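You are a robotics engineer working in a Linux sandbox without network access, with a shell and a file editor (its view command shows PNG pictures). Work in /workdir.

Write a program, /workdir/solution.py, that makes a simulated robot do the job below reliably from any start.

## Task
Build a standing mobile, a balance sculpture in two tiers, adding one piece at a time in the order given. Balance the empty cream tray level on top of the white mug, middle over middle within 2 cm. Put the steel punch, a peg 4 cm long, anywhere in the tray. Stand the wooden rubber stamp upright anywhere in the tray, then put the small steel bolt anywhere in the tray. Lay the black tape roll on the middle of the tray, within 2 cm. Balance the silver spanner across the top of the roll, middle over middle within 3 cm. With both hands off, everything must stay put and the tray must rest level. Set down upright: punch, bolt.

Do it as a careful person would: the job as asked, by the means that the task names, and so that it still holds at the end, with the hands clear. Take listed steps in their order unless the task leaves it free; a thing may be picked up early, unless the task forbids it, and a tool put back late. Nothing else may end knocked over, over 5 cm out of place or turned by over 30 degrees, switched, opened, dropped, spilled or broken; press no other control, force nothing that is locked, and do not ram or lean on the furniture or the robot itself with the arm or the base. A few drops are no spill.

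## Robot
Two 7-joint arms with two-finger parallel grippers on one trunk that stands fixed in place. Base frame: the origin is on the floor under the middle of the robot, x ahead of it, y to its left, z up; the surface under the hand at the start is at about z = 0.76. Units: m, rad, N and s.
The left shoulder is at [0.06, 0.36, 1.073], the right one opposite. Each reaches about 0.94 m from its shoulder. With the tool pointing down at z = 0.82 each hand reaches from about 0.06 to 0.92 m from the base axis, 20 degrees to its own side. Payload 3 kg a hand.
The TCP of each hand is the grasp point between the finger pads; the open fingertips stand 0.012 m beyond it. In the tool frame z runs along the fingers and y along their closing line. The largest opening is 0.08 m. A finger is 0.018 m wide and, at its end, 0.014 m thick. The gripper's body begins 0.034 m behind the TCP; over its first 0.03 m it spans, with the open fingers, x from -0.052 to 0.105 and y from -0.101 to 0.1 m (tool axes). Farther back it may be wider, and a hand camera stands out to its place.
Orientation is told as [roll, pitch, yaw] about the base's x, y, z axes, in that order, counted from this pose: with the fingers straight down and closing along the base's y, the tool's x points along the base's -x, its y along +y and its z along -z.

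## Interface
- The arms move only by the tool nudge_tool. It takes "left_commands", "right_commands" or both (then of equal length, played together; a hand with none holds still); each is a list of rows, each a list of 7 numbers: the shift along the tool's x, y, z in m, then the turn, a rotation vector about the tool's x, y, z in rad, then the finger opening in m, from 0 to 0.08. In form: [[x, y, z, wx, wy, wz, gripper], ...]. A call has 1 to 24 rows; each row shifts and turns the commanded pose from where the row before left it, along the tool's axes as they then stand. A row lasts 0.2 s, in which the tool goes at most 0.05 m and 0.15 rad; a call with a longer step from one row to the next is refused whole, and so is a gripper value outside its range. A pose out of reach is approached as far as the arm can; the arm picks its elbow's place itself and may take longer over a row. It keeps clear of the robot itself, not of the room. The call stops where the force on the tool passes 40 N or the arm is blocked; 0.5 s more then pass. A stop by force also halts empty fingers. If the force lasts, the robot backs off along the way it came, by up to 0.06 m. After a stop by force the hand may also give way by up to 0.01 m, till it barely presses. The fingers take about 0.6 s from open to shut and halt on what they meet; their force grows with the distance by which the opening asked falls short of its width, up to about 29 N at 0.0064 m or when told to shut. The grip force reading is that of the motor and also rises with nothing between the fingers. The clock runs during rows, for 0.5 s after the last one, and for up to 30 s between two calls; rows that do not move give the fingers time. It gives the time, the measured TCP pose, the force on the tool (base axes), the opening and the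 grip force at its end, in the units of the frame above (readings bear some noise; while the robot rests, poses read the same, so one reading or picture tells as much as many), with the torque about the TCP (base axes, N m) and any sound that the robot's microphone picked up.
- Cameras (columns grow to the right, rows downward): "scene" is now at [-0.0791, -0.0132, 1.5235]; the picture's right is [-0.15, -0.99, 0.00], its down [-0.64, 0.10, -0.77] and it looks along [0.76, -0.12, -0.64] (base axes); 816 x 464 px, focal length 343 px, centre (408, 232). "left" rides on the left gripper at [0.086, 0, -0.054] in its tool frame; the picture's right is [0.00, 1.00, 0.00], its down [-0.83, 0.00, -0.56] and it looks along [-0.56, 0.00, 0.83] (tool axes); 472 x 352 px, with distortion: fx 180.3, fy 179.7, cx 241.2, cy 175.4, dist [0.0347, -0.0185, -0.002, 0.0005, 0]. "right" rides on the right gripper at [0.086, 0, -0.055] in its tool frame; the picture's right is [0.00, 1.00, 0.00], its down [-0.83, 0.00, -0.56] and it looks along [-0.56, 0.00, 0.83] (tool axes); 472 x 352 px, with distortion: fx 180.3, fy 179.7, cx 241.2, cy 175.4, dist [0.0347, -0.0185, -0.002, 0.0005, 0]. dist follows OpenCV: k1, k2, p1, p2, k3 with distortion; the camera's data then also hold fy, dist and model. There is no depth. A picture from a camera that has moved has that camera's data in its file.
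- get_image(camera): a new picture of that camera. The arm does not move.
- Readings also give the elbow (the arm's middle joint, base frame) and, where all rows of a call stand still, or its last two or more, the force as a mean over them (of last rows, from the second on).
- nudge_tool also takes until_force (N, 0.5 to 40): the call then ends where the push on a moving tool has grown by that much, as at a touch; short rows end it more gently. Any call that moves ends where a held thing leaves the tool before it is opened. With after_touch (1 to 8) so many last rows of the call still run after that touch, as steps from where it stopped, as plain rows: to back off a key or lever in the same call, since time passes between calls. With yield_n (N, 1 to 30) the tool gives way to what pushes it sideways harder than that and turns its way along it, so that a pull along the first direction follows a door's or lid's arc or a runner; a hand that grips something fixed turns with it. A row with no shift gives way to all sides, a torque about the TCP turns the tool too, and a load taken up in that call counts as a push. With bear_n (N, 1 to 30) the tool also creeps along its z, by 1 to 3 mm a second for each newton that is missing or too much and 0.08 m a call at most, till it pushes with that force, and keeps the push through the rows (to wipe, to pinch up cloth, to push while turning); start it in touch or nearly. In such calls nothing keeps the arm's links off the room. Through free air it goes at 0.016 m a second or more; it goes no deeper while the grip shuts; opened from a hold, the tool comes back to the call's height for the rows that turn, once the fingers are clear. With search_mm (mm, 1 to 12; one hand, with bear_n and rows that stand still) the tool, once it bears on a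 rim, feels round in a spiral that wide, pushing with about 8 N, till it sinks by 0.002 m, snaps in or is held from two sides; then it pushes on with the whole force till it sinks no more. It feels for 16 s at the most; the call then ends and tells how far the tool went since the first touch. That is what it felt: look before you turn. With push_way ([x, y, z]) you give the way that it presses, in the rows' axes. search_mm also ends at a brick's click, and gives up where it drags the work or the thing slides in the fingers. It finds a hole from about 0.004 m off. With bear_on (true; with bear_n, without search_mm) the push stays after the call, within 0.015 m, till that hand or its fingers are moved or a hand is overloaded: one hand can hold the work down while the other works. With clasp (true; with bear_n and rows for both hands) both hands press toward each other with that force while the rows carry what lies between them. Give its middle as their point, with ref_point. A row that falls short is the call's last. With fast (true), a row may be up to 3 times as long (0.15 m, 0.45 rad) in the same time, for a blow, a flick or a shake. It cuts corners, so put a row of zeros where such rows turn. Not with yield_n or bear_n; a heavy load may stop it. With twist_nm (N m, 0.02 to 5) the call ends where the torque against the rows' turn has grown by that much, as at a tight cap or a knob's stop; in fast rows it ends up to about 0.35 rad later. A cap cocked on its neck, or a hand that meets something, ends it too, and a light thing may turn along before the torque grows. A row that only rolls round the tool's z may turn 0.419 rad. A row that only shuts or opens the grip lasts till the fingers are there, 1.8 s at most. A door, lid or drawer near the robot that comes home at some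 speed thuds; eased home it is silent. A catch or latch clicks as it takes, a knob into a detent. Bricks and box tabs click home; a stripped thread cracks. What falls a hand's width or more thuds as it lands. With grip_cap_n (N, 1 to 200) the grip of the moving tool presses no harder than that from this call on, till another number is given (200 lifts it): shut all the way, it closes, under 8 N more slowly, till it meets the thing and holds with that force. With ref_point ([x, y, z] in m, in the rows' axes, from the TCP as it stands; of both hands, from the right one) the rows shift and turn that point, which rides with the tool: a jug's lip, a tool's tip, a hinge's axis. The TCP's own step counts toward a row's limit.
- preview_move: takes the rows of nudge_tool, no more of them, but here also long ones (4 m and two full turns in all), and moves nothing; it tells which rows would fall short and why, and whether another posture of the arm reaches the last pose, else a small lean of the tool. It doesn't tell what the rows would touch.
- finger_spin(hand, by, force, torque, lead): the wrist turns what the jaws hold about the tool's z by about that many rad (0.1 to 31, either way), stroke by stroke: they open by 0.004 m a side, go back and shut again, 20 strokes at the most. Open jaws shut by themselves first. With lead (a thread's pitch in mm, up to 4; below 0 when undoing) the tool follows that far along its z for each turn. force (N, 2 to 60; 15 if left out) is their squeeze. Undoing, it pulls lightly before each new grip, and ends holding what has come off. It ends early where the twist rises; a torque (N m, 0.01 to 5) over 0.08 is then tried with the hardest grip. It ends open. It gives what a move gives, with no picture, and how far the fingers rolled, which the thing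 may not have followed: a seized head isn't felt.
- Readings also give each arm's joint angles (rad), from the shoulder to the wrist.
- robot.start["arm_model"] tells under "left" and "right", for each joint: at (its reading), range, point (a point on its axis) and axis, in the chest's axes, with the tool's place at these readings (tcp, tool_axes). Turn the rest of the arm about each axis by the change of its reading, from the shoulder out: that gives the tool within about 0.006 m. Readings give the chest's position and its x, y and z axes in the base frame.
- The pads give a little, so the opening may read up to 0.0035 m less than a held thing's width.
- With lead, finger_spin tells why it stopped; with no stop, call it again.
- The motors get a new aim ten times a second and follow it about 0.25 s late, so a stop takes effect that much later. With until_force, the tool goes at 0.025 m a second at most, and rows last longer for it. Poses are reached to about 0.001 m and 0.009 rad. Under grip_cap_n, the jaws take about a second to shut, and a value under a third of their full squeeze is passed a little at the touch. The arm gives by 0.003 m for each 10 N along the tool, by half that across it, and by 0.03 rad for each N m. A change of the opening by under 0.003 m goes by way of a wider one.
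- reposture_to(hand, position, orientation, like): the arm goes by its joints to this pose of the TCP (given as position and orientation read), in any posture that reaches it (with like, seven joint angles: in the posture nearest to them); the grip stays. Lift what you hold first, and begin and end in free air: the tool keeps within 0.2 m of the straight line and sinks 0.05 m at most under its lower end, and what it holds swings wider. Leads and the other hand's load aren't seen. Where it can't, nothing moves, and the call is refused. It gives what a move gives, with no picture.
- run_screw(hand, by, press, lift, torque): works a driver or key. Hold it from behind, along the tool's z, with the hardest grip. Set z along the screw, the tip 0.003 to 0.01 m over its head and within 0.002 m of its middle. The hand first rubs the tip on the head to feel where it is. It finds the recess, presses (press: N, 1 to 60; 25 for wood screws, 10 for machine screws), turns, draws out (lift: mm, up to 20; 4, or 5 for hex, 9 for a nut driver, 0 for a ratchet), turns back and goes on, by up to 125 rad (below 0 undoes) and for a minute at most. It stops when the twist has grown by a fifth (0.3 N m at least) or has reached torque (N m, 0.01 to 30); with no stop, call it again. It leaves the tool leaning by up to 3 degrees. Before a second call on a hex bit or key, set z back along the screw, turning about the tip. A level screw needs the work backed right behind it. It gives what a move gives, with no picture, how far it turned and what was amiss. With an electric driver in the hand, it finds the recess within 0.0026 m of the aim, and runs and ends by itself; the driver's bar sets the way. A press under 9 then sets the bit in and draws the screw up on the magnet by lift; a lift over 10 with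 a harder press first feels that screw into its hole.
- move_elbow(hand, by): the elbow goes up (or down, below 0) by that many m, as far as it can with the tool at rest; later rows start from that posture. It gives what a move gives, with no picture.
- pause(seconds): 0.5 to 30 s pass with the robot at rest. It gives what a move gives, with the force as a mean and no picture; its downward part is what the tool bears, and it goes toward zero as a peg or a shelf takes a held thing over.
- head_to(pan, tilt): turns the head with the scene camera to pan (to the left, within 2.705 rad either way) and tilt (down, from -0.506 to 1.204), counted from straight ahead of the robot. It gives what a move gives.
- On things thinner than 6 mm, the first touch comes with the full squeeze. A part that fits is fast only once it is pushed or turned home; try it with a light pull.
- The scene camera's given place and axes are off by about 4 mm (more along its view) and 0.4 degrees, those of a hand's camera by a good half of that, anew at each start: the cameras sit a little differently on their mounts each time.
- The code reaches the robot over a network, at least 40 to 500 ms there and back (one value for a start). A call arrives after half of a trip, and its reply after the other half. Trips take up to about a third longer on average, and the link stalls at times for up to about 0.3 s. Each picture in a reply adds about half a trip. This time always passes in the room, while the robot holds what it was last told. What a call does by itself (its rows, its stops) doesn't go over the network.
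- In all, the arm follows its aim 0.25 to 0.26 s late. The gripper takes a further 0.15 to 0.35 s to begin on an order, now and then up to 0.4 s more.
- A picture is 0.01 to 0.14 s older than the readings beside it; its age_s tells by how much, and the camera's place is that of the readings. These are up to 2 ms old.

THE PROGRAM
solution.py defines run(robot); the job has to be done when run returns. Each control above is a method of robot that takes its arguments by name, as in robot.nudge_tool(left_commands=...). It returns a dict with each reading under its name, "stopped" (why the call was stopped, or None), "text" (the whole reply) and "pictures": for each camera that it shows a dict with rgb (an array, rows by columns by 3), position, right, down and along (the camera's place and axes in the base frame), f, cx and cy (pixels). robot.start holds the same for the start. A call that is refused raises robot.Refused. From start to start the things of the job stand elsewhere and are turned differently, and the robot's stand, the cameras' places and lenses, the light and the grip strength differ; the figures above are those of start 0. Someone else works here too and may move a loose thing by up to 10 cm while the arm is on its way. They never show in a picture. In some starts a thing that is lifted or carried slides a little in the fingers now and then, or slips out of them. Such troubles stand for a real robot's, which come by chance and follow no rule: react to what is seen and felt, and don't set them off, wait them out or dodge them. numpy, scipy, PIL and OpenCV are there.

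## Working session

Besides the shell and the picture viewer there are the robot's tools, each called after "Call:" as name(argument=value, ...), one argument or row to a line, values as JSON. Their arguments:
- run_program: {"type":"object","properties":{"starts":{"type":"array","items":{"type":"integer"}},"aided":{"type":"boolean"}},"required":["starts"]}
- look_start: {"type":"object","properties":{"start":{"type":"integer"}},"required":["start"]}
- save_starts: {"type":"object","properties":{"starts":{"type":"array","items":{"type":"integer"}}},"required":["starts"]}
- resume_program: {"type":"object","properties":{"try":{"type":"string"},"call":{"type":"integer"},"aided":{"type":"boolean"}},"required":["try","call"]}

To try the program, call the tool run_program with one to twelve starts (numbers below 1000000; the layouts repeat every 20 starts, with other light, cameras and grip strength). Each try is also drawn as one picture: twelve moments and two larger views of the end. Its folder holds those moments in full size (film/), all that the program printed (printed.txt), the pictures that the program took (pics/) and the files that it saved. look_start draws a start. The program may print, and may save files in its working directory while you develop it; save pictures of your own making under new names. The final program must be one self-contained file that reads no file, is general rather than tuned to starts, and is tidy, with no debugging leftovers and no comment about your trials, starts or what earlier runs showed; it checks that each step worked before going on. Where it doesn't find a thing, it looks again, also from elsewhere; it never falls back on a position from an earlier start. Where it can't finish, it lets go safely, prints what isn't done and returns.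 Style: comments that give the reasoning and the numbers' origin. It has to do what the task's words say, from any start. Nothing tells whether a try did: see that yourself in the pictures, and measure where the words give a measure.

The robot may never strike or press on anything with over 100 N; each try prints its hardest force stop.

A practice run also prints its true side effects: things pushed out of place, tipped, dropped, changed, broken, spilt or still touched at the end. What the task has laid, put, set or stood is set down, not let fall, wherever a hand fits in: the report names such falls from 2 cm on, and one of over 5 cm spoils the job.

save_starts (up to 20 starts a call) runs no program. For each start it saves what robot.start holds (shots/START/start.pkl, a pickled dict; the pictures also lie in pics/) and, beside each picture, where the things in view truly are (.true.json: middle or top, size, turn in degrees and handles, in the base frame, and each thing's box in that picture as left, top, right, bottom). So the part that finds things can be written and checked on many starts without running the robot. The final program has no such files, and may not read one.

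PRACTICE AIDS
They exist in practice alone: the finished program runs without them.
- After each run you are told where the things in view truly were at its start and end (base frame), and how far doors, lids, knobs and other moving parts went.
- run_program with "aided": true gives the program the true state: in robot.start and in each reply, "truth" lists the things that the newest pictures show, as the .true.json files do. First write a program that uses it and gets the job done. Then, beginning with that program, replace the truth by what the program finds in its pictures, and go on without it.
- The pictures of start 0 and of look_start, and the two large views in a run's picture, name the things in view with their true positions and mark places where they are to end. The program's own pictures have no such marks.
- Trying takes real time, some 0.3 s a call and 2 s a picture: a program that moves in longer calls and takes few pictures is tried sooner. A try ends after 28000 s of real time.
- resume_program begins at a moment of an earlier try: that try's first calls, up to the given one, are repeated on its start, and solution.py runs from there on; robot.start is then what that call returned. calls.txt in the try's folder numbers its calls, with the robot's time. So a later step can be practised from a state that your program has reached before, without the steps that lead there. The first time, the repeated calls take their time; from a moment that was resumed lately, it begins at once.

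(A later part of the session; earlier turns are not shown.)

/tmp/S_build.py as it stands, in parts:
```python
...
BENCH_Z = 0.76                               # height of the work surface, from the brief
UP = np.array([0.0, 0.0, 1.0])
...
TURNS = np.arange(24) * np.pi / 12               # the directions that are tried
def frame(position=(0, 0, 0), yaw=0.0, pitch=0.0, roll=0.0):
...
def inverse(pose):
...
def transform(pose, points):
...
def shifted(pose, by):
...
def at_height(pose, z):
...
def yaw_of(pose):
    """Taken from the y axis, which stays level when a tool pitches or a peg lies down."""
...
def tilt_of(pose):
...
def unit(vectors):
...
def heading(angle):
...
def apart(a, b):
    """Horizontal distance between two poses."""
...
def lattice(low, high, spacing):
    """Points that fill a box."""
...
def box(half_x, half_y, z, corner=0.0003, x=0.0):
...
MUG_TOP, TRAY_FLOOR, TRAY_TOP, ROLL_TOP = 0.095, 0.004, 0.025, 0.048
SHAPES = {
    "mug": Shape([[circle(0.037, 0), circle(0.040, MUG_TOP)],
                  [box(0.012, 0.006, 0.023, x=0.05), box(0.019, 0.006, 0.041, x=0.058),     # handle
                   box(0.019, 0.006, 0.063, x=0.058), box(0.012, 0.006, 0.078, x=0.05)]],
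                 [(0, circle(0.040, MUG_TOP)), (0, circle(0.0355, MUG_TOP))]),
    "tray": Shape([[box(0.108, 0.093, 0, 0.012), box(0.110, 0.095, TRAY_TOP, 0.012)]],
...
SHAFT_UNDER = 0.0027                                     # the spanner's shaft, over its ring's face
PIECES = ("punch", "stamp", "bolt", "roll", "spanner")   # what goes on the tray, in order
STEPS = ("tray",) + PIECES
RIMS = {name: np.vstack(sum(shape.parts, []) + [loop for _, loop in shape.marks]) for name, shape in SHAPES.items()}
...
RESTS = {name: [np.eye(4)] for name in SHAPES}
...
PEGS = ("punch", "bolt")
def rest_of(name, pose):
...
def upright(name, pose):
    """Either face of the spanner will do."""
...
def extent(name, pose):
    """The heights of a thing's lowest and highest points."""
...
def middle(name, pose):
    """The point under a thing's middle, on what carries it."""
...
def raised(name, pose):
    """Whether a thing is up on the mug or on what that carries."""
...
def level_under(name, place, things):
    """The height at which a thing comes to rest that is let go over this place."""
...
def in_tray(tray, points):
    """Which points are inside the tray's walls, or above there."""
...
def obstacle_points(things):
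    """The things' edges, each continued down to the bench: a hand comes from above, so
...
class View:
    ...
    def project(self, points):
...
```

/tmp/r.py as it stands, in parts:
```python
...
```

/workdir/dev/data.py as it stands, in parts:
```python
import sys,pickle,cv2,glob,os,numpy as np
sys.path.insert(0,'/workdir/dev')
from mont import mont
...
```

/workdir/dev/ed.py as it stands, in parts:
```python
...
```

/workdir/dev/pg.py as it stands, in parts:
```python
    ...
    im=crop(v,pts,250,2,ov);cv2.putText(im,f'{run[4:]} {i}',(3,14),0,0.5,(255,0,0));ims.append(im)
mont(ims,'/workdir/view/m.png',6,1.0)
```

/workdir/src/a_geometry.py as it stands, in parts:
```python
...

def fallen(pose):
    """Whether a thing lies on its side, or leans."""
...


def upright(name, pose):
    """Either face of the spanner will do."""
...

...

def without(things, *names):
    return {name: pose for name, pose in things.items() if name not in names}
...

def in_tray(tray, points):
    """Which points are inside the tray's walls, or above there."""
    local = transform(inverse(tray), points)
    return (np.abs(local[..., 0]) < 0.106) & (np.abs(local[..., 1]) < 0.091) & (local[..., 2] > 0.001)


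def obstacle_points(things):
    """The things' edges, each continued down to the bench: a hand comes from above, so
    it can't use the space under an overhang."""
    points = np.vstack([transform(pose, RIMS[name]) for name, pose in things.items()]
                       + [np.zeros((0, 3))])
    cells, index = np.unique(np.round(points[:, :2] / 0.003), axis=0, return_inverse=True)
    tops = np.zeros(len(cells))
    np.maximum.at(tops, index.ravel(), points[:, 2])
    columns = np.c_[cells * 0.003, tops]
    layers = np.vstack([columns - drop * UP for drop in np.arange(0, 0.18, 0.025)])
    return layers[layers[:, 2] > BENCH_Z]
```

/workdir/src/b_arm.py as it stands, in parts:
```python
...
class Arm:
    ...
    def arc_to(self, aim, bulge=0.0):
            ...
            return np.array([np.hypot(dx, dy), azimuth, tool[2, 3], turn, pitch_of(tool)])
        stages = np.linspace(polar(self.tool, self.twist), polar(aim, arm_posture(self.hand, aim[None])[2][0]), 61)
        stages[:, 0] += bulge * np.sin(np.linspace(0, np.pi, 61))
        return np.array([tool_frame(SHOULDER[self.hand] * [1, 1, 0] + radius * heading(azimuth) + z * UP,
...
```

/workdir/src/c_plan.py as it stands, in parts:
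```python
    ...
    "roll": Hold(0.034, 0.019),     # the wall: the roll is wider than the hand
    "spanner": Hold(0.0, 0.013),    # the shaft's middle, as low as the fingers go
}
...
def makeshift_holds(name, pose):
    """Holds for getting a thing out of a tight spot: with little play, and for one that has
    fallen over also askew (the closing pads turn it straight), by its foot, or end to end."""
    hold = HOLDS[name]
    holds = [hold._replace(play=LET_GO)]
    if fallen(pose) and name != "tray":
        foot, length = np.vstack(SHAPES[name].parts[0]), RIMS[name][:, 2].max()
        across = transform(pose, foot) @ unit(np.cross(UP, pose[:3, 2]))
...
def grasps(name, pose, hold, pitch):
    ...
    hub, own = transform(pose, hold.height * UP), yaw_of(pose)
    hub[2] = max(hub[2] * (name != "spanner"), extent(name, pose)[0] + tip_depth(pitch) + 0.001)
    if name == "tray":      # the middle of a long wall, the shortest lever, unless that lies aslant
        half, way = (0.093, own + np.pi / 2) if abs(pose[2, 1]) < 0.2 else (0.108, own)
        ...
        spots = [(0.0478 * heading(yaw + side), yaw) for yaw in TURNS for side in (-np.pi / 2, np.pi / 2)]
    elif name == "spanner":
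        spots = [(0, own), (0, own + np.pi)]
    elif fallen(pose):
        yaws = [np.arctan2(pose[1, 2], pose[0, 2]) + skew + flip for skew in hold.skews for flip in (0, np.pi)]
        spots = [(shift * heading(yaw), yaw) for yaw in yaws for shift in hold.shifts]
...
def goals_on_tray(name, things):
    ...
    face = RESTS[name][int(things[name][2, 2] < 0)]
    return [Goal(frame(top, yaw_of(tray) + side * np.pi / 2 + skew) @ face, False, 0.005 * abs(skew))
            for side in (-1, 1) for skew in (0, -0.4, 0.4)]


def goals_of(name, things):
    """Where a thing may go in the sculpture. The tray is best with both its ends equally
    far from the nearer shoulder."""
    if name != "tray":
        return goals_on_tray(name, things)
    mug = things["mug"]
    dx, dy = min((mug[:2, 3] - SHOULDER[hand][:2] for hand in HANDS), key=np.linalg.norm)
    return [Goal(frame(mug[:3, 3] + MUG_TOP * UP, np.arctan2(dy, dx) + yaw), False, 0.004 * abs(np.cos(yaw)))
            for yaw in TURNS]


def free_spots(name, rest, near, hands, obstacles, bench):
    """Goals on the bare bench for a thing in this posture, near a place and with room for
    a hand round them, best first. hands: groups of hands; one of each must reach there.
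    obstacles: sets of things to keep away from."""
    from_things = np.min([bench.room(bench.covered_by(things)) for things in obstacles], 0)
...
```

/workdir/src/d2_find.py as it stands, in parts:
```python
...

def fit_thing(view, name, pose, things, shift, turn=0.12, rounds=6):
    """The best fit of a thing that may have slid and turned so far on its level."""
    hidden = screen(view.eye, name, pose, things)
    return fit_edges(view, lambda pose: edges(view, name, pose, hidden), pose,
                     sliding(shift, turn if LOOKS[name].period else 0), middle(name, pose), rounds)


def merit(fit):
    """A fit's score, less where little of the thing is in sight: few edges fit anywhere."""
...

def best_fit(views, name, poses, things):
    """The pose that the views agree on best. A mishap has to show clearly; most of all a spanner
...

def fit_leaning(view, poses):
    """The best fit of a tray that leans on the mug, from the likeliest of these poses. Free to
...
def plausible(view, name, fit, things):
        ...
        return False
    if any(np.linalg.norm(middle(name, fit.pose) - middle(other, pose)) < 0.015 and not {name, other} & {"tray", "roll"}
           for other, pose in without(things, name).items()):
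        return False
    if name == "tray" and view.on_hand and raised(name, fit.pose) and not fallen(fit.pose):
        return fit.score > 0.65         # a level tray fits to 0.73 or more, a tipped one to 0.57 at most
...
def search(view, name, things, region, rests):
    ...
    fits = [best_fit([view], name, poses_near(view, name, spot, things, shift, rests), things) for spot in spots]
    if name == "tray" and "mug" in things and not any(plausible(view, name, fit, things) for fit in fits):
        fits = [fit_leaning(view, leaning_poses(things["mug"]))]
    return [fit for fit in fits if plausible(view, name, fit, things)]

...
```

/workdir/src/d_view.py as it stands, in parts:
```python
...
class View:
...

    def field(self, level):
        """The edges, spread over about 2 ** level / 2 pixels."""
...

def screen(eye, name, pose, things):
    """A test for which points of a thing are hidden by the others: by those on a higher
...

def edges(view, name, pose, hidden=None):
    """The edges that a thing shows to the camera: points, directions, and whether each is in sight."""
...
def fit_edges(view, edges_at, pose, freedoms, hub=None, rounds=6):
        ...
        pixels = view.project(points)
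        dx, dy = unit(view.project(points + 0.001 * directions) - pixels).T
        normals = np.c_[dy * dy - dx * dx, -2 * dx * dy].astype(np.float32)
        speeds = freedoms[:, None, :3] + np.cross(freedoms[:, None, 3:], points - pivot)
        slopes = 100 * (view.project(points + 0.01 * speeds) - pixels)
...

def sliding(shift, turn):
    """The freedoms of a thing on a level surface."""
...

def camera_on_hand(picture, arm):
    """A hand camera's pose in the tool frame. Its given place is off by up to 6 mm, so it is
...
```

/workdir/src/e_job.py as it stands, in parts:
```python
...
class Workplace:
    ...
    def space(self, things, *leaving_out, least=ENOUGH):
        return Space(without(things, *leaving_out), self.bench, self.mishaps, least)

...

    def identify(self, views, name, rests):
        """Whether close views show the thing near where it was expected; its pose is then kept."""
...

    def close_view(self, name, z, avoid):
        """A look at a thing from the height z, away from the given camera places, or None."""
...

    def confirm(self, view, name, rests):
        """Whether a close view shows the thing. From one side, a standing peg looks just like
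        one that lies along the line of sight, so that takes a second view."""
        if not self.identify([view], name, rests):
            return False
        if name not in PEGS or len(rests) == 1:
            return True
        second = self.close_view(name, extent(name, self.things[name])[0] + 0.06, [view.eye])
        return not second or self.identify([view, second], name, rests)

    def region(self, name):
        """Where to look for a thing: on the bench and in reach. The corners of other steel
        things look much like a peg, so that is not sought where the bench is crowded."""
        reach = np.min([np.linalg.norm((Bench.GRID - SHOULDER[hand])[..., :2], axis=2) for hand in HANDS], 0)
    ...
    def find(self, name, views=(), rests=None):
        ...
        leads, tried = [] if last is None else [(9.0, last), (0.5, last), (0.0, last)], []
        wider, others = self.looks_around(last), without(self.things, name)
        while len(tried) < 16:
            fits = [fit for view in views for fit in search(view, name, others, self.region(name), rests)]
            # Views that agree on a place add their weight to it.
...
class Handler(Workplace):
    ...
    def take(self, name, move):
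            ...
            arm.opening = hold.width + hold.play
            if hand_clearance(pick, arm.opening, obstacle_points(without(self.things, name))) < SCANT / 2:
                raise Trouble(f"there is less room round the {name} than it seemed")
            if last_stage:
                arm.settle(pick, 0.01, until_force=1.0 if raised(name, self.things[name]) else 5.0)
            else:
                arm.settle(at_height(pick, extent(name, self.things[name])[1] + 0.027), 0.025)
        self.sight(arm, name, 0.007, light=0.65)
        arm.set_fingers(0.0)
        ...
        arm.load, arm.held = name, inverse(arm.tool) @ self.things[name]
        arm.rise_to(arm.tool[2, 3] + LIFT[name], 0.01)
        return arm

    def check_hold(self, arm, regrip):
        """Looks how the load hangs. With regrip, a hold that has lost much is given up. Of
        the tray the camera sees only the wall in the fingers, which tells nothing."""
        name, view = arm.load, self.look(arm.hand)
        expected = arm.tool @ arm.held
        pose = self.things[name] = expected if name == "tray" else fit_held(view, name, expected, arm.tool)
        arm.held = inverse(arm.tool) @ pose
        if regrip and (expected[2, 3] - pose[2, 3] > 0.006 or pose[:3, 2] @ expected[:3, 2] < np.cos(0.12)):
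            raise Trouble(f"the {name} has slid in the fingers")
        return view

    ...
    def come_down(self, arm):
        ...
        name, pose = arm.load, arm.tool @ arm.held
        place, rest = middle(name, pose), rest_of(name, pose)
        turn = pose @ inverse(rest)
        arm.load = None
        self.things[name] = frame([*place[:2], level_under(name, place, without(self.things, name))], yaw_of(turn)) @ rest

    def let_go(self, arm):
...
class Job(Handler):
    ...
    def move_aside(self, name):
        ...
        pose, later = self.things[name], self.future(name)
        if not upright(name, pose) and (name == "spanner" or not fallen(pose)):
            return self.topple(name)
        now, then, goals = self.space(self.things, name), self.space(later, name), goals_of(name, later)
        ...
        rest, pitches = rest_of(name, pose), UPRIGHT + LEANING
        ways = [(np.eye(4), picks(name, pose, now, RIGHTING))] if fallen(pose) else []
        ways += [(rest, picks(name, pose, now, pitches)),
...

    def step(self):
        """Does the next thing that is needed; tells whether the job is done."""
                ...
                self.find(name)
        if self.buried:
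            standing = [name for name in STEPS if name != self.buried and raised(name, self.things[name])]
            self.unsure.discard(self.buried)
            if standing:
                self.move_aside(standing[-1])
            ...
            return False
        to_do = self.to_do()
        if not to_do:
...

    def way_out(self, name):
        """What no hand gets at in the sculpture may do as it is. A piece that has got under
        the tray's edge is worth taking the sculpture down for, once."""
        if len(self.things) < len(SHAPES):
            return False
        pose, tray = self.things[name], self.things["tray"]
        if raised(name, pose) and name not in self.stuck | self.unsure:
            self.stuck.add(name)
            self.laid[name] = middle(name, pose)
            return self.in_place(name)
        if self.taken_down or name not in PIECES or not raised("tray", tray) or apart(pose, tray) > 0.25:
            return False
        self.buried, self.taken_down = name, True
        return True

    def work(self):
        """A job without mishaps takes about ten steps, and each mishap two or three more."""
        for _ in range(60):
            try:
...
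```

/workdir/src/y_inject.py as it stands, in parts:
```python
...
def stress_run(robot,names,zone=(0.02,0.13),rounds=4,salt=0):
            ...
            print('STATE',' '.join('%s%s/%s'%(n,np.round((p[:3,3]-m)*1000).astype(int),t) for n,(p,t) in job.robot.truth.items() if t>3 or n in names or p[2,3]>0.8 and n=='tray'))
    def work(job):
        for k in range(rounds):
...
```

```bash
cd /workdir/dev; cat > /tmp/e1.py <<'E'
import sys;sys.path.insert(0,'/workdir/dev')
from ed import *
# geometry
span(G,'def fallen(pose):','def upright(','''def stance(name, pose):
    """The frame of the surface that a thing rests on: level, unless it has lodged aslant."""
    return pose @ inverse(rest_of(name, pose))


def fallen(pose):
    """Whether a thing lies on its side, or leans."""
    return abs(pose[2, 2]) < 0.94


def on_edge(name, pose):
    return name == "spanner" and abs(pose[2, 1]) > 0.7


''')
span(G,'def in_tray(','def obstacle_points(','''def in_tray(tray, points):
    """Which points are inside the tray's walls, or above there."""
    local = transform(inverse(tray), points)
    return (np.abs(local[..., 0]) < 0.106) & (np.abs(local[..., 1]) < 0.091) & (local[..., 2] > 0.001)


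def over_or_under(tray, points, margin):
    """Which points are within the tray's outline, widened by the margin."""
    return np.all(np.abs(transform(inverse(tray), points)[..., :2]) < np.add((0.110, 0.095), margin), -1)


def shaft_supports(points, things):
    """The heights at which the sculpture would carry the spanner's shaft over these points."""
    tray = things["tray"]
    heights = np.select([in_tray(tray, points + UP), over_or_under(tray, points, 0.001)],
                        [tray[2, 3] + TRAY_FLOOR + SHAFT_UNDER, tray[2, 3] + TRAY_TOP], 0.0)
    if "roll" in things:
        radii = np.linalg.norm(points[..., :2] - things["roll"][:2, 3], axis=-1)
        heights[(radii > 0.038) & (radii < 0.0575)] = things["roll"][2, 3] + ROLL_TOP
    return heights


def spanner_on_roll(things):
    """Whether the spanner lies level on top of the roll."""
    if not {"spanner", "roll"} <= set(things):
        return False
    spanner, roll = things["spanner"], things["roll"]
    return (apart(spanner, roll) < 0.06 and tilt_of(stance("spanner", spanner)) < 0.1
            and abs(spanner[2, 3] - roll[2, 3] - ROLL_TOP) < 0.015)


def neighbours(things, *taken):
    """The things that a hand keeps clear of in taking others. To a spanner that lies on it, the
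    roll is no obstacle but the ground."""
    return without(things, *taken, *["roll"] * ("spanner" in taken and spanner_on_roll(things)))


''')
# view
span(V,'def screen(','def edges(','''def along_walls(eye, tray, points):
    """Which points appear on the tray's walls, whose straight edges would pass for the spanner's."""
    outside = contour(eye, SHAPES["tray"].parts[0], tray)
    floor, rim = (contour(eye, [box(0.105, 0.090, z, 0.008)], tray) for z in (TRAY_FLOOR, TRAY_TOP))
    return covers(eye, outside, points, -0.003) & ~(covers(eye, floor, points, 0.002) & covers(eye, rim, points, 0.002))


def screen(eye, name, pose, things):
    """A test for which points of a thing are hidden by the others: by those on a higher
    level, by nearer ones on the same level, and by the walls of the tray that it is in."""
    def rank(name, pose):
        return extent(name, pose)[0], np.linalg.norm(pose[:2, 3] - eye[:2])
    z, distance = rank(name, pose)
    loops, window = [], None
    for other, other_pose in without(things, name).items():
        other_z, other_distance = rank(other, other_pose)
        if other_z > z + 0.003 or (other_z > z - 0.003 and other_distance < distance):
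            # A spanner that has lodged lies on top of the sculpture, however low its end hangs.
            if name != "spanner" or extent(other, other_pose)[1] > pose[2, 3] + 0.03:
                loops += [contour(eye, part, other_pose) for part in SHAPES[other].parts]
    if name != "tray" and "tray" in things and in_tray(things["tray"], middle(name, pose)):
        window = contour(eye, [SHAPES["tray"].marks[0][1]], things["tray"])

    def hidden(points):
        result = np.zeros(len(points), bool)
        for loop in loops:
            result |= covers(eye, loop, points, -0.002)
        if window is not None:
            result |= (points[:, 2] < window[0, 2]) & ~covers(eye, window, points, -0.003)
        if name == "spanner" and "tray" in things:
            result |= along_walls(eye, things["tray"], points)
        return result
    return hidden


''')
sub(V,'''        dx, dy = unit(view.project(points + 0.001 * directions) - pixels).T
        normals = np.c_[dy * dy - dx * dx, -2 * dx * dy].astype(np.float32)
''','''        normals = view.crossings(points, directions)
''')
sub(V,'''    def field(self, level):''','''    def crossings(self, points, directions):
        """What the edge field holds on edges that run through the points in these directions."""
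        dx, dy = np.moveaxis(unit(self.project(points + 0.001 * directions) - self.project(points)), -1, 0)
        return np.stack([dy * dy - dx * dx, -2 * dx * dy], -1).astype(np.float32)

    def field(self, level):''')
span(V,'def sliding(','def camera_on_hand(','''def sliding(surface, length, width, turn):
    """The freedoms of a thing that slides along the x and y of a surface, and turns on it."""
    x, y, z = surface[:3, :3].T
    return [(*length * x, 0, 0, 0), (*width * y, 0, 0, 0)] + [(0, 0, 0, *turn * z)] * (turn > 0)


''')
# find
span(F,'def fit_thing(','def merit(','''def fit_thing(view, name, pose, things, shift, turn=0.12, rounds=6):
    """The best fit of a thing that may have slid and turned so far on what it rests on."""
    hidden = screen(view.eye, name, pose, things)
    freedoms = sliding(stance(name, pose), shift, shift, turn if LOOKS[name].period else 0)
    return fit_edges(view, lambda pose: edges(view, name, pose, hidden), pose, freedoms, middle(name, pose), rounds)


''')
span(F,'def best_fit(','def fit_leaning(','''def lodged_lines(view, things):
    """The ways in which the spanner's shaft can come to rest across the sculpture, as (score,
    pose), scored by the edges along its two sides. It rests on the highest chord between two
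    supports, one on each side of its middle, if that is not too steep to hold it."""
    spots = transform(at_height(things["tray"], 0), lattice((-0.1, -0.085, 0), (0.1, 0.085, 0), 0.005))
    arms, sides = np.arange(0.002, 0.085, 0.004), lattice((-0.08, -0.0065, 0), (0.08, 0.0065, 0), 0.016)
    for yaw in np.arange(24) * np.pi / 24:
        ahead, behind = (shaft_supports(spots[:, None] + way * arms[:, None] * heading(yaw), things) for way in (1, -1))
        slopes = ((ahead[:, :, None] - behind[:, None]) / (arms[:, None] + arms)).reshape(len(spots), -1)
        levels = np.tile(behind, len(arms)) + slopes * np.tile(arms, len(arms))
        slopes = slopes[np.arange(len(spots)), levels.argmax(1)]
        poses = np.array([frame(spot + (level - SHAFT_UNDER) * UP, yaw, -np.arctan(slope))
                          for spot, level, slope in zip(spots, levels.max(1), slopes) if abs(slope) < 1.1])
        points = (sides + 0.005 * UP) @ poses[:, :3, :3].transpose(0, 2, 1) + poses[:, None, :3, 3]
        matches = np.sum(view.sample(view.field(3), view.project(points)) * view.crossings(points, poses[:, None, :3, 0]), -1)
        matches[along_walls(view.eye, things["tray"], points.reshape(-1, 3)).reshape(matches.shape)] = 0
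        yield from zip(matches.mean(1), poses)


def lodged_poses(view, things):
    """The best fitting poses of a spanner that has fallen on the sculpture."""
    lines = []
    for _, line in sorted(lodged_lines(view, things), key=lambda entry: -entry[0])[:400]:
        if all(np.abs(transform(inverse(line) @ other, RIMS["spanner"][::20]) - RIMS["spanner"][::20]).max() > 0.02
               for other in lines):
            lines.append(line)
    fits = []
    for line, end, face in itertools.product(lines[:6], (0, np.pi), RESTS["spanner"][:2]):
        pose = line @ frame(yaw=end) @ face
        hidden = screen(view.eye, "spanner", pose, things)
        fits.append(fit_edges(view, lambda pose: edges(view, "spanner", pose, hidden), pose,
                              sliding(line, 0.02, 0.006, 0.08) + [(0, 0, 0, *0.12 * line[:3, 1])]))
    return [fit.pose for fit in sorted(fits, key=merit)[-3:]]


def best_fit(views, name, poses, things):
    """The pose that the views agree on best. A mishap has to show clearly; most of all a spanner
    on edge, whose outline is little more than a line and fits along any straight edge."""
    def agreed(pose):
        fits = [fit_thing(view, name, pose, things, 0.002) for view in views]
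        amiss = not upright(name, pose) or tilt_of(stance(name, pose)) > 1e-3
        doubt = 0.12 if on_edge(name, pose) else 0.02 * amiss
        return fits[-1]._replace(score=np.mean([fit.score for fit in fits]) - doubt)
    return max(map(agreed, poses), key=merit)


''')
sub(F,'''    if name == "tray" and "mug" in things and not any(plausible(view, name, fit, things) for fit in fits):
        fits = [fit_leaning(view, leaning_poses(things["mug"]))]
''','''    if not any(plausible(view, name, fit, things) for fit in fits):
        if name == "tray" and "mug" in things:
            fits = [fit_leaning(view, leaning_poses(things["mug"]))]
        elif name == "spanner" and tray_is_up(things):
            fits = [best_fit([view], name, lodged_poses(view, things), things)]
''')
sub(G,'''def without(things''','''def tray_is_up(things):
    return "tray" in things and raised("tray", things["tray"]) and not fallen(things["tray"])


def without(things''')
# arm: turn early
span(A,'        stages = np.linspace(polar(self.tool','        stages[:, 0] += bulge','''        start, end = polar(self.tool, self.twist), polar(aim, arm_posture(self.hand, aim[None])[2][0])
        # A load is turned before it comes near its place.
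        shares = np.minimum(np.linspace(0, [1, 1, 1, 1.6, 1.6] if self.load else np.ones(5), 61), 1)
        stages = start + shares * (end - start)
''')
# plan
sub(P,'''    if fallen(pose) and name != "tray":
        foot''','''    if name == "spanner":
        holds += [holds[0]._replace(shifts=(-shift, shift)) for shift in (0.015, 0.03)]
    elif fallen(pose) and name != "tray":
        foot''')
sub(P,'''    """Holds for getting a thing out of a tight spot: with little play, and for one that has
    fallen over also askew (the closing pads turn it straight), by its foot, or end to end."""''',
'''    """Holds for getting a thing out of a tight spot: with little play, the spanner off its middle,
    and what has fallen over askew (the closing pads turn it straight), by its foot, or end to end."""''')
sub(P,'''    hub[2] = max(hub[2] * (name != "spanner"), extent(name, pose)[0] + tip_depth(pitch) + 0.001)
''','''    if name == "spanner":   # fingertips 1 mm over the bench, or as far under a slanting shaft as the pads are wide
        hub[2] += tip_depth(pitch) - 0.0032 - 0.009 * abs(pose[2, 0])
    hub[2] = max(hub[2], extent(name, pose)[0] + tip_depth(pitch) + 0.001)
''')
sub(P,'''"spanner": Hold(0.0, 0.013),    # the shaft's middle, as low as the fingers go''','''"spanner": Hold(0.0042, 0.013),  # the shaft's middle''')
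sub(P,'''        spots = [(0, own), (0, own + np.pi)]''','''        spots = [(shift * pose[:3, 0], own + flip) for shift in hold.shifts for flip in (0, np.pi)]''')
span(P,'def goals_of(','def free_spots(','''def goals_of(name, things):
    """Where a thing may go in the sculpture. The tray is best with a long side toward the roll and
    the spanner, which then needn't pass over the other pieces, and with both ends in easy reach."""
    if name != "tray":
        return goals_on_tray(name, things)
    top = things["mug"][:3, 3] + MUG_TOP * UP
    traffic = unit((things["roll"][:3, 3] + things["spanner"][:3, 3] - 2 * top) * [1, 1, 0])

    def cost(yaw):
        radii = [min(np.linalg.norm((top + end * heading(yaw) - SHOULDER[hand])[:2]) for hand in HANDS) for end in (-0.082, 0.082)]
        return 0.008 * abs(traffic @ heading(yaw)) + 0.2 * (max(max(radii) - 0.72, 0) + max(0.36 - min(radii), 0))
    return [Goal(frame(top, yaw), False, cost(yaw)) for yaw in TURNS]


''')
sub(P,'''    return [Goal(frame(top, yaw_of(tray) + side * np.pi / 2 + skew) @ face, False, 0.005 * abs(skew))
            for side in (-1, 1) for skew in (0, -0.4, 0.4)]''','''    return [Goal(frame(top, yaw_of(tray) + side * np.pi / 2 + skew) @ face, False, 0.01 * abs(skew))
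            for side in (-1, 1) for skew in (0, -0.4, 0.4)]''')
# job
sub(J,'return Space(without(things, *leaving_out), self.bench','return Space(neighbours(things, *leaving_out), self.bench')
span(J,'    def identify(','    def close_view(','''    def known(self):
        """The things that can be relied on to hide or to carry others."""
        return without(self.things, *(self.unsure - {"mug", "tray"}))

    def identify(self, views, name, rests):
        """Whether close views show the thing near where it was expected; its pose is then kept."""
        lead, things = self.things[name], self.known()
        if name == "tray" and fallen(lead):
            fit = fit_leaning(views[-1], [lead])
        else:
            shift = 0.03 if name in ("tray", "roll") else 0.016
            spot = middle(name, lead)
            poses = [pose for view in views for pose in poses_near(view, name, spot, things, shift, rests)]
            if name == "spanner" and name in self.unsure and tray_is_up(things) and apart(lead, things["tray"]) < 0.16:
                poses += [pose for view in views for pose in lodged_poses(view, things)]
            fit = best_fit(views, name, poses + [lead], things)
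        if not plausible(views[-1], name, fit, things):
            return False
        self.things[name] = fit.pose
        return True

''')
span(J,'    def confirm(','    def region(','''    def confirm(self, view, name, rests):
        """Whether a close view shows the thing. From one side, a standing peg looks just like
        one that lies along the line of sight, and a slanting spanner much like a level one
        at another height, so these take a second view."""
        if not self.identify([view], name, rests):
            return False
        if len(rests) == 1 or not (name in PEGS or (name == "spanner" and raised(name, self.things[name]))):
            return True
        low, high = extent(name, self.things[name])
        second = self.close_view(name, low + 0.06 if name in PEGS else high + 0.11, [view.eye])
        return not second or self.identify([view, second], name, rests)

''')
sub(J,'''        wider, others = self.looks_around(last), without(self.things, name)
''','''        wider, others, known = self.looks_around(last), without(self.things, name), without(self.known(), name)
''')
sub(J,'search(view, name, others, self.region(name), rests)','search(view, name, known, self.region(name), rests)')
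sub(J,'''obstacle_points(without(self.things, name))) < SCANT / 2:''','''obstacle_points(neighbours(self.things, name))) < SCANT / 2:''')
sub(J,'''            if last_stage:
                arm.settle(pick, 0.01, until_force=1.0 if raised(name, self.things[name]) else 5.0)
            else:
                arm.settle(at_height(pick, extent(name, self.things[name])[1] + 0.027), 0.025)
''','''            if not last_stage:
                arm.settle(at_height(pick, extent(name, self.things[name])[1] + 0.027), 0.025)
            elif name == "spanner" and spanner_on_roll(self.things):
                # Away from the hole, the fingertips meet the roll's top; they close just clear of it.
                arm.settle(shifted(pick, 0.005 * UP), 0.01, until_force=1.0)
                if arm.feel_down(pick[2, 3], 0.0005, 1.0):
                    arm.go(shifted(arm.tool, 0.0005 * UP))
            else:
                arm.settle(pick, 0.01, until_force=1.0 if raised(name, self.things[name]) else 5.0)
''')
sub(J,'''        arm.rise_to(arm.tool[2, 3] + LIFT[name], 0.01)
        return arm
''','''        arm.rise_to(arm.tool[2, 3] + LIFT[name], 0.01)
        if tray_is_up(self.things) and not raised(name, self.things[name]):
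            self.draw_out(arm)
        return arm

    def draw_out(self, arm):
        """A load that reaches under the tray's edge is moved out from there before it goes up."""
        tray = self.things["tray"]
        way, points = unit((arm.tool - tray)[:3, 3] * [1, 1, 0]), transform(arm.tool @ arm.held, RIMS[arm.load])
        length = next(length for length in np.arange(0, 1, 0.01) if not over_or_under(tray, points + length * way, 0.015).any())
        if length:
            arm.go(shifted(arm.tool, length * way), 0.01, until_force=5.0)
''')
sub(J,'''        if not upright(name, pose) and (name == "spanner" or not fallen(pose)):
            return self.topple(name)''','''        if on_edge(name, pose) or not (upright(name, pose) or fallen(pose)):
            return self.topple(name)''')
sub(J,'''picks(name, pose, now, RIGHTING))] if fallen(pose) else []''','''picks(name, pose, now, RIGHTING))] if fallen(pose) and name != "spanner" else []''')
sub(J,'''        place, rest = middle(name, pose), rest_of(name, pose)
        turn = pose @ inverse(rest)
        arm.load = None
        self.things[name] = frame([*place[:2], level_under(name, place, without(self.things, name))], yaw_of(turn)) @ rest
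''','''        place = middle(name, pose)
        place[2] = level_under(name, place, without(self.things, name))
        arm.load, self.things[name] = None, frame(place, yaw_of(stance(name, pose))) @ rest_of(name, pose)
''')
span(J,'''        if self.buried:
            standing''','        to_do = self.to_do()','''        if self.buried:
            self.dig_out(self.buried)
            return False
''')
sub(J,'''    def step(self):''','''    def dig_out(self, name):
        """Takes the sculpture down, a piece at a time, until a thing under it or in it can be moved."""
        standing = [other for other in STEPS if other != name and raised(other, self.things[other])]
        try:
            if name in self.unsure:
                self.find(name)
            self.move_aside(name)
            self.buried = None
        except Impasse:
            if not standing:
                raise
            unsure = self.unsure & {name}       # put off, or no other thing could be taken
            self.unsure -= unsure
            try:
                self.move_aside(standing[-1])
            finally:
                self.unsure |= unsure

    def step(self):''')
span(J,'    def way_out(','    def work(','''    def way_out(self, name):
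        """What no hand gets at in the sculpture may do as it is. If not, or if a piece has got
        under the tray's edge, it is worth taking the sculpture down for, once."""
        if len(self.things) < len(SHAPES):
            return False
        pose, tray = self.things[name], self.things["tray"]
        if raised(name, pose) and name not in self.stuck | self.unsure:
            self.stuck.add(name)
            self.laid[name] = middle(name, pose)
            if self.in_place(name):
                return True
            del self.laid[name]
        if self.taken_down or name not in PIECES or not raised("tray", tray) or apart(pose, tray) > 0.25:
            return False
        self.buried, self.taken_down = name, True
        return True

''')
E
python /tmp/e1.py && cat > lo.py <<'E'
from off import *
import time
def test(run,idx,lead=None):
    job=job_at(run,idx);L=job.L;v=view(L[idx]);job.unsure={'spanner'}
    T=truth(L[idx]).get('spanner');t=time.time()
    P=S.lodged_poses(v,job.known());print(run,idx,'%.1f s'%(time.time()-t),'true',T[0][:3,3] if T else None,T and T[1])
    for p in P: f=S.fit_thing(v,'spanner',p,job.known(),0.002);print('   ',p[:3,3],round(np.degrees(S.tilt_of(p))),round(np.degrees(S.yaw_of(p))),round(f.score,2),round(f.seen,2))
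    ok=job.identify([v],'spanner',S.RESTS['spanner']);p=job.things['spanner'];f=S.fit_thing(v,'spanner',p,job.known(),0.002);print('  ->',ok,p[:3,3],round(np.degrees(S.tilt_of(p))),round(f.score,2),round(f.seen,2))
if __name__=='__main__':
    for a in sys.argv[1:]: r,i=a.split(':');test(r,int(i))
E
export OMP_NUM_THREADS=1; python lo.py 016_start50:78 016_start45:82 016_start46:81 016_start47:84
```

```text
Traceback (most recent call last):
  File "/workdir/dev/lo.py", line 10, in <module>
    for a in sys.argv[1:]: r,i=a.split(':');test(r,int(i))
                                            ~~~~^^^^^^^^^^
  File "/workdir/dev/lo.py", line 4, in test
    job=job_at(run,idx);L=job.L;v=view(L[idx]);job.unsure={'spanner'}
  File "/workdir/dev/off.py", line 9, in job_at
    job=S.Job(r)
  File "/tmp/S_build.py", line 1743, in __init__
    super().__init__(robot)
    ~~~~~~~~~~~~~~~~^^^^^^^
  File "/tmp/S_build.py", line 1382, in __init__
    self.look("scene")      # where the parked arms are going to hide the bench
    ~~~~~~~~~^^^^^^^^^
  File "/tmp/S_build.py", line 1388, in look
    picture, arm = self.robot.get_image(camera=camera)["pictures"][camera], self.arms.get(camera)
                   ^^^^^^^^^^^^^^^^^^^^
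AttributeError: 'R' object has no attribute 'get_image'
```

```bash
cd /workdir/dev; sed -i 's/^    job=S.Job(r)/    r.get_image=lambda camera: r.start;job=S.Job(r)/' off.py; export OMP_NUM_THREADS=1; python lo.py 016_start50:78 016_start45:82 016_start46:81 016_start47:84
```

```text
016_start50 78 7.1 s true [ 0.69  -0.069  0.87 ] 172
    [ 0.698 -0.069  0.876] 167 3 0.48 0.83
    [ 0.688 -0.072  0.867] 13 -165 0.5 0.67
    [ 0.686 -0.072  0.876] 170 14 0.5 0.88
  -> True [ 0.713 -0.072  0.867] 180 0.54 0.57
016_start45 82 5.6 s true [0.681 0.122 0.76 ] 1
    [0.546 0.069 0.867] 175 34 0.2 0.73
    [0.522 0.06  0.872] 0 31 0.25 0.61
    [0.526 0.056 0.859] 6 34 0.2 0.64
  -> True [0.656 0.102 0.867] 180 0.4 0.55
016_start46 81 5.1 s true [ 0.566 -0.028  0.905] 2
    [ 0.532 -0.021  0.895] 32 12 0.34 0.69
    [ 0.557 -0.015  0.875] 171 26 0.5 0.27
    [ 0.565 -0.011  0.876] 167 -156 0.43 0.36
  -> True [ 0.565 -0.029  0.904] 0 0.53 0.67
016_start47 84 5.3 s true [ 0.658 -0.177  0.905] 1
    [ 0.649 -0.18   0.904] 1 -162 0.44 0.67
    [ 0.662 -0.176  0.913] 176 -163 0.46 0.82
    [ 0.66  -0.177  0.904] 1 18 0.57 0.73
  -> True [ 0.659 -0.177  0.904] 0 0.57 0.71
```

```bash
cd /workdir/dev; export OMP_NUM_THREADS=1; cat > lv.py <<'E'
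from off import *
ims=[]
for a in sys.argv[1:]:
    run,idx=a.split(':');idx=int(idx)
    job=job_at(run,idx);L=job.L;v=view(L[idx]);job.unsure={'spanner'};K=job.known()
    P=S.lodged_poses(v,K)
    tr=S.transform(K['tray'],S.RIMS['tray'])
    ims.append(crop(v,tr,400))
    for p in P:
        pts,d,ok=S.edges(v,'spanner',p,S.screen(v.eye,'spanner',p,K))
        ims.append(crop(v,tr,400,over=[((0,0,255),v.project(pts[ok])),((255,0,0),v.project(pts[~ok]))]))
mont(ims,'/workdir/view/m.png',4,1.0)
E
python lv.py 016_start50:78 016_start46:81
```

```text
(no output)
```

View /workdir/view/m.png

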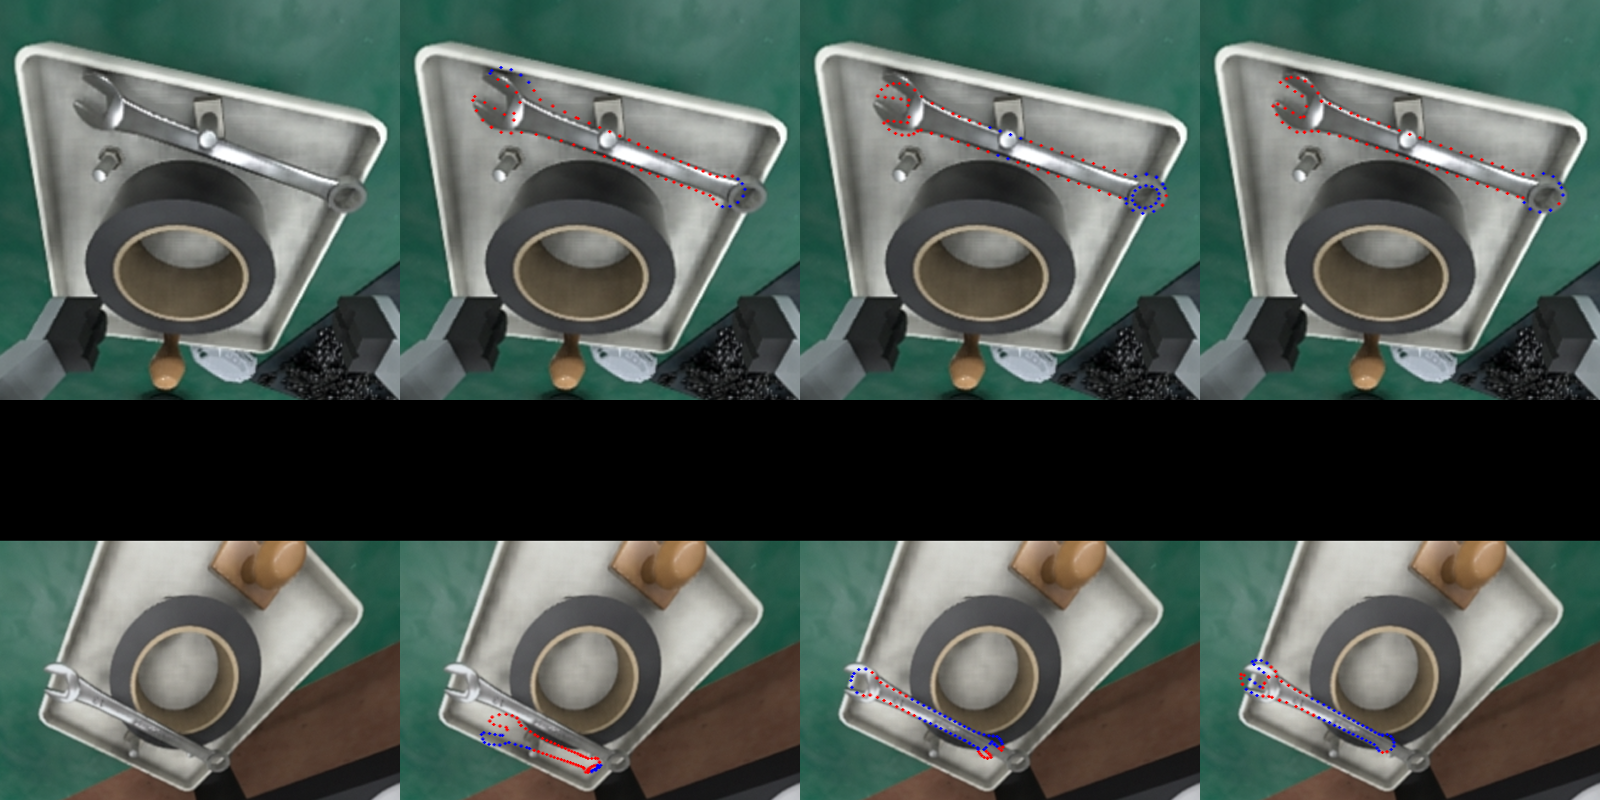

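```bash
cd /workdir/dev; cat > /tmp/e2.py <<'E'
import sys;sys.path.insert(0,'/workdir/dev')
from ed import *
sub(F,'''        matches[along_walls(view.eye, things["tray"], points.reshape(-1, 3)).reshape(matches.shape)] = 0
        yield from zip(matches.mean(1), poses)
''','''        points = points.reshape(-1, 3)
        unseen = along_walls(view.eye, things["tray"], points)
        if "roll" in things:
            roll = contour(view.eye, SHAPES["roll"].parts[0], things["roll"])[::3]
            unseen |= covers(view.eye, roll, points, 0) & (points[:, 2] < roll[:, 2].max() - 0.01)
        yield from zip(np.where(unseen.reshape(matches.shape), 0, matches).mean(1), poses)
''')
sub(F,'lines[:6]','lines[:10]')
sub(F,'''        doubt = 0.12 if on_edge(name, pose) else 0.02 * amiss
''','''        doubt = 0.12 if on_edge(name, pose) else 0.02 * amiss
        if name == "spanner" and "tray" in things and extent(name, pose)[0] > BENCH_Z + 0.002:
            shaft = transform(pose, lattice((-0.08, 0, 0.004), (0.08, 0, 0.004), 0.004))
            doubt += np.any(shaft[:, 2] < shaft_supports(shaft, things) - 0.008)    # it can't pass through things
''')
E
python /tmp/e2.py; export OMP_NUM_THREADS=1; python lo.py 016_start50:78 016_start45:82 016_start46:81 016_start47:84; cd ..;  echo "def run(robot): stress_run(robot,['spanner'],(0.025,0.12),5)" > /tmp/r.py; ./build.sh src/x_aided.py src/y_inject.py /tmp/r.py
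```

```text
016_start50 78 8.8 s true [ 0.69  -0.069  0.87 ] 172
    [ 0.698 -0.069  0.876] 167 3 0.48 0.83
    [ 0.688 -0.072  0.867] 13 -165 0.5 0.67
    [ 0.686 -0.072  0.876] 170 14 0.5 0.88
  -> False [ 0.696 -0.086  0.859] 0 0.26 0.76
016_start45 82 8.9 s true [0.681 0.122 0.76 ] 1
    [0.521 0.066 0.873] 3 23 0.29 0.55
    [0.522 0.065 0.872] 1 25 0.27 0.57
    [0.526 0.056 0.859] 6 34 0.2 0.64
  -> False [0.636 0.093 0.859] 0 0.13 0.66
016_start46 81 8.6 s true [ 0.566 -0.028  0.905] 2
    [ 0.561 -0.03   0.904] 1 -151 0.5 0.64
    [ 0.561 -0.031  0.913] 174 28 0.57 0.62
    [ 0.566 -0.028  0.904] 1 31 0.57 0.66
  -> True [ 0.561 -0.031  0.913] 174 0.57 0.62
016_start47 84 6.1 s true [ 0.658 -0.177  0.905] 1
    [ 0.649 -0.18   0.904] 1 -162 0.44 0.67
    [ 0.662 -0.176  0.913] 176 -163 0.46 0.82
    [ 0.66  -0.177  0.904] 1 18 0.57 0.73
  -> True [ 0.659 -0.177  0.904] 0 0.57 0.71
```

```bash
cd /workdir/dev; cat > /tmp/e3.py <<'E'
import sys;sys.path.insert(0,'/workdir/dev')
from ed import *
sub(V,'''            result |= along_walls(eye, things["tray"], points)
''','''            result |= along_walls(eye, things["tray"], points) & (np.abs(transform(inverse(pose), points)[:, 0]) < 0.06)
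''')
E
python /tmp/e3.py; export OMP_NUM_THREADS=1; python - <<'E'
from off import *
job=job_at('016_start50',78);v=view(job.L[78]);job.unsure={'spanner'};K=job.known()
for p in S.lodged_poses(v,K):
    sh=S.transform(p,S.lattice((-0.08,0,0.004),(0.08,0,0.004),0.004));d=S.shaft_supports(sh,K)-sh[:,2];print(p[:3,3],np.round(d[d>0]*1000),S.fit_thing(v,'spanner',p,K,0.002)[:2])
print(K['roll'][:3,3],truth(job.L[78])['roll'][0][:3,3])
E
```

```text
[ 0.697 -0.069  0.876] [19.  0.] (np.float32(0.43537632), np.float64(1.0))
[ 0.693 -0.07   0.876] [0.] (np.float32(0.46982726), np.float64(1.0))
[ 0.691 -0.071  0.868] [0. 1. 1. 2.] (np.float32(0.49699187), np.float64(0.9239130434782609))
[ 0.703 -0.143  0.859] [ 0.703 -0.143  0.859]
```

```bash
cd /workdir/dev; cat > /tmp/e4.py <<'E'
import sys;sys.path.insert(0,'/workdir/dev')
from ed import *
span(F,'''    if any(np.linalg.norm(middle(name, fit.pose)''','''    if name == "tray" and view.on_hand''','''    for other, pose in without(things, name, "tray", "roll").items() if name not in ("tray", "roll") else ():
        if np.linalg.norm(middle(name, fit.pose) - middle(other, pose)) < (0.009 if "spanner" in (name, other) else 0.015):
            return False        # that is the other thing
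''')
sub(F,'''0.12 if on_edge(name, pose) else 0.02 * amiss''','''0.12 if on_edge(name, pose) else 0.03 if tilt_of(stance(name, pose)) > 1e-3 else 0.02 * (not upright(name, pose))''')
sub(F,'''        amiss = not upright(name, pose) or tilt_of(stance(name, pose)) > 1e-3
''','')
E
python /tmp/e4.py; export OMP_NUM_THREADS=1; python lo.py 016_start50:78 016_start45:82 016_start46:81 016_start47:84 | grep -v "^    "; cd ..; ./build.sh src/x_aided.py src/y_inject.py /tmp/r.py
```

```text
016_start50 78 7.1 s true [ 0.69  -0.069  0.87 ] 172
  -> True [ 0.691 -0.071  0.868] 8 0.5 0.92
016_start45 82 8.2 s true [0.681 0.122 0.76 ] 1
  -> True [0.646 0.109 0.873] 90 0.66 0.53
016_start46 81 9.4 s true [ 0.566 -0.028  0.905] 2
  -> True [ 0.565 -0.028  0.904] 0 0.46 1.0
016_start47 84 6.0 s true [ 0.658 -0.177  0.905] 1
  -> True [ 0.659 -0.177  0.904] 0 0.46 0.98
```

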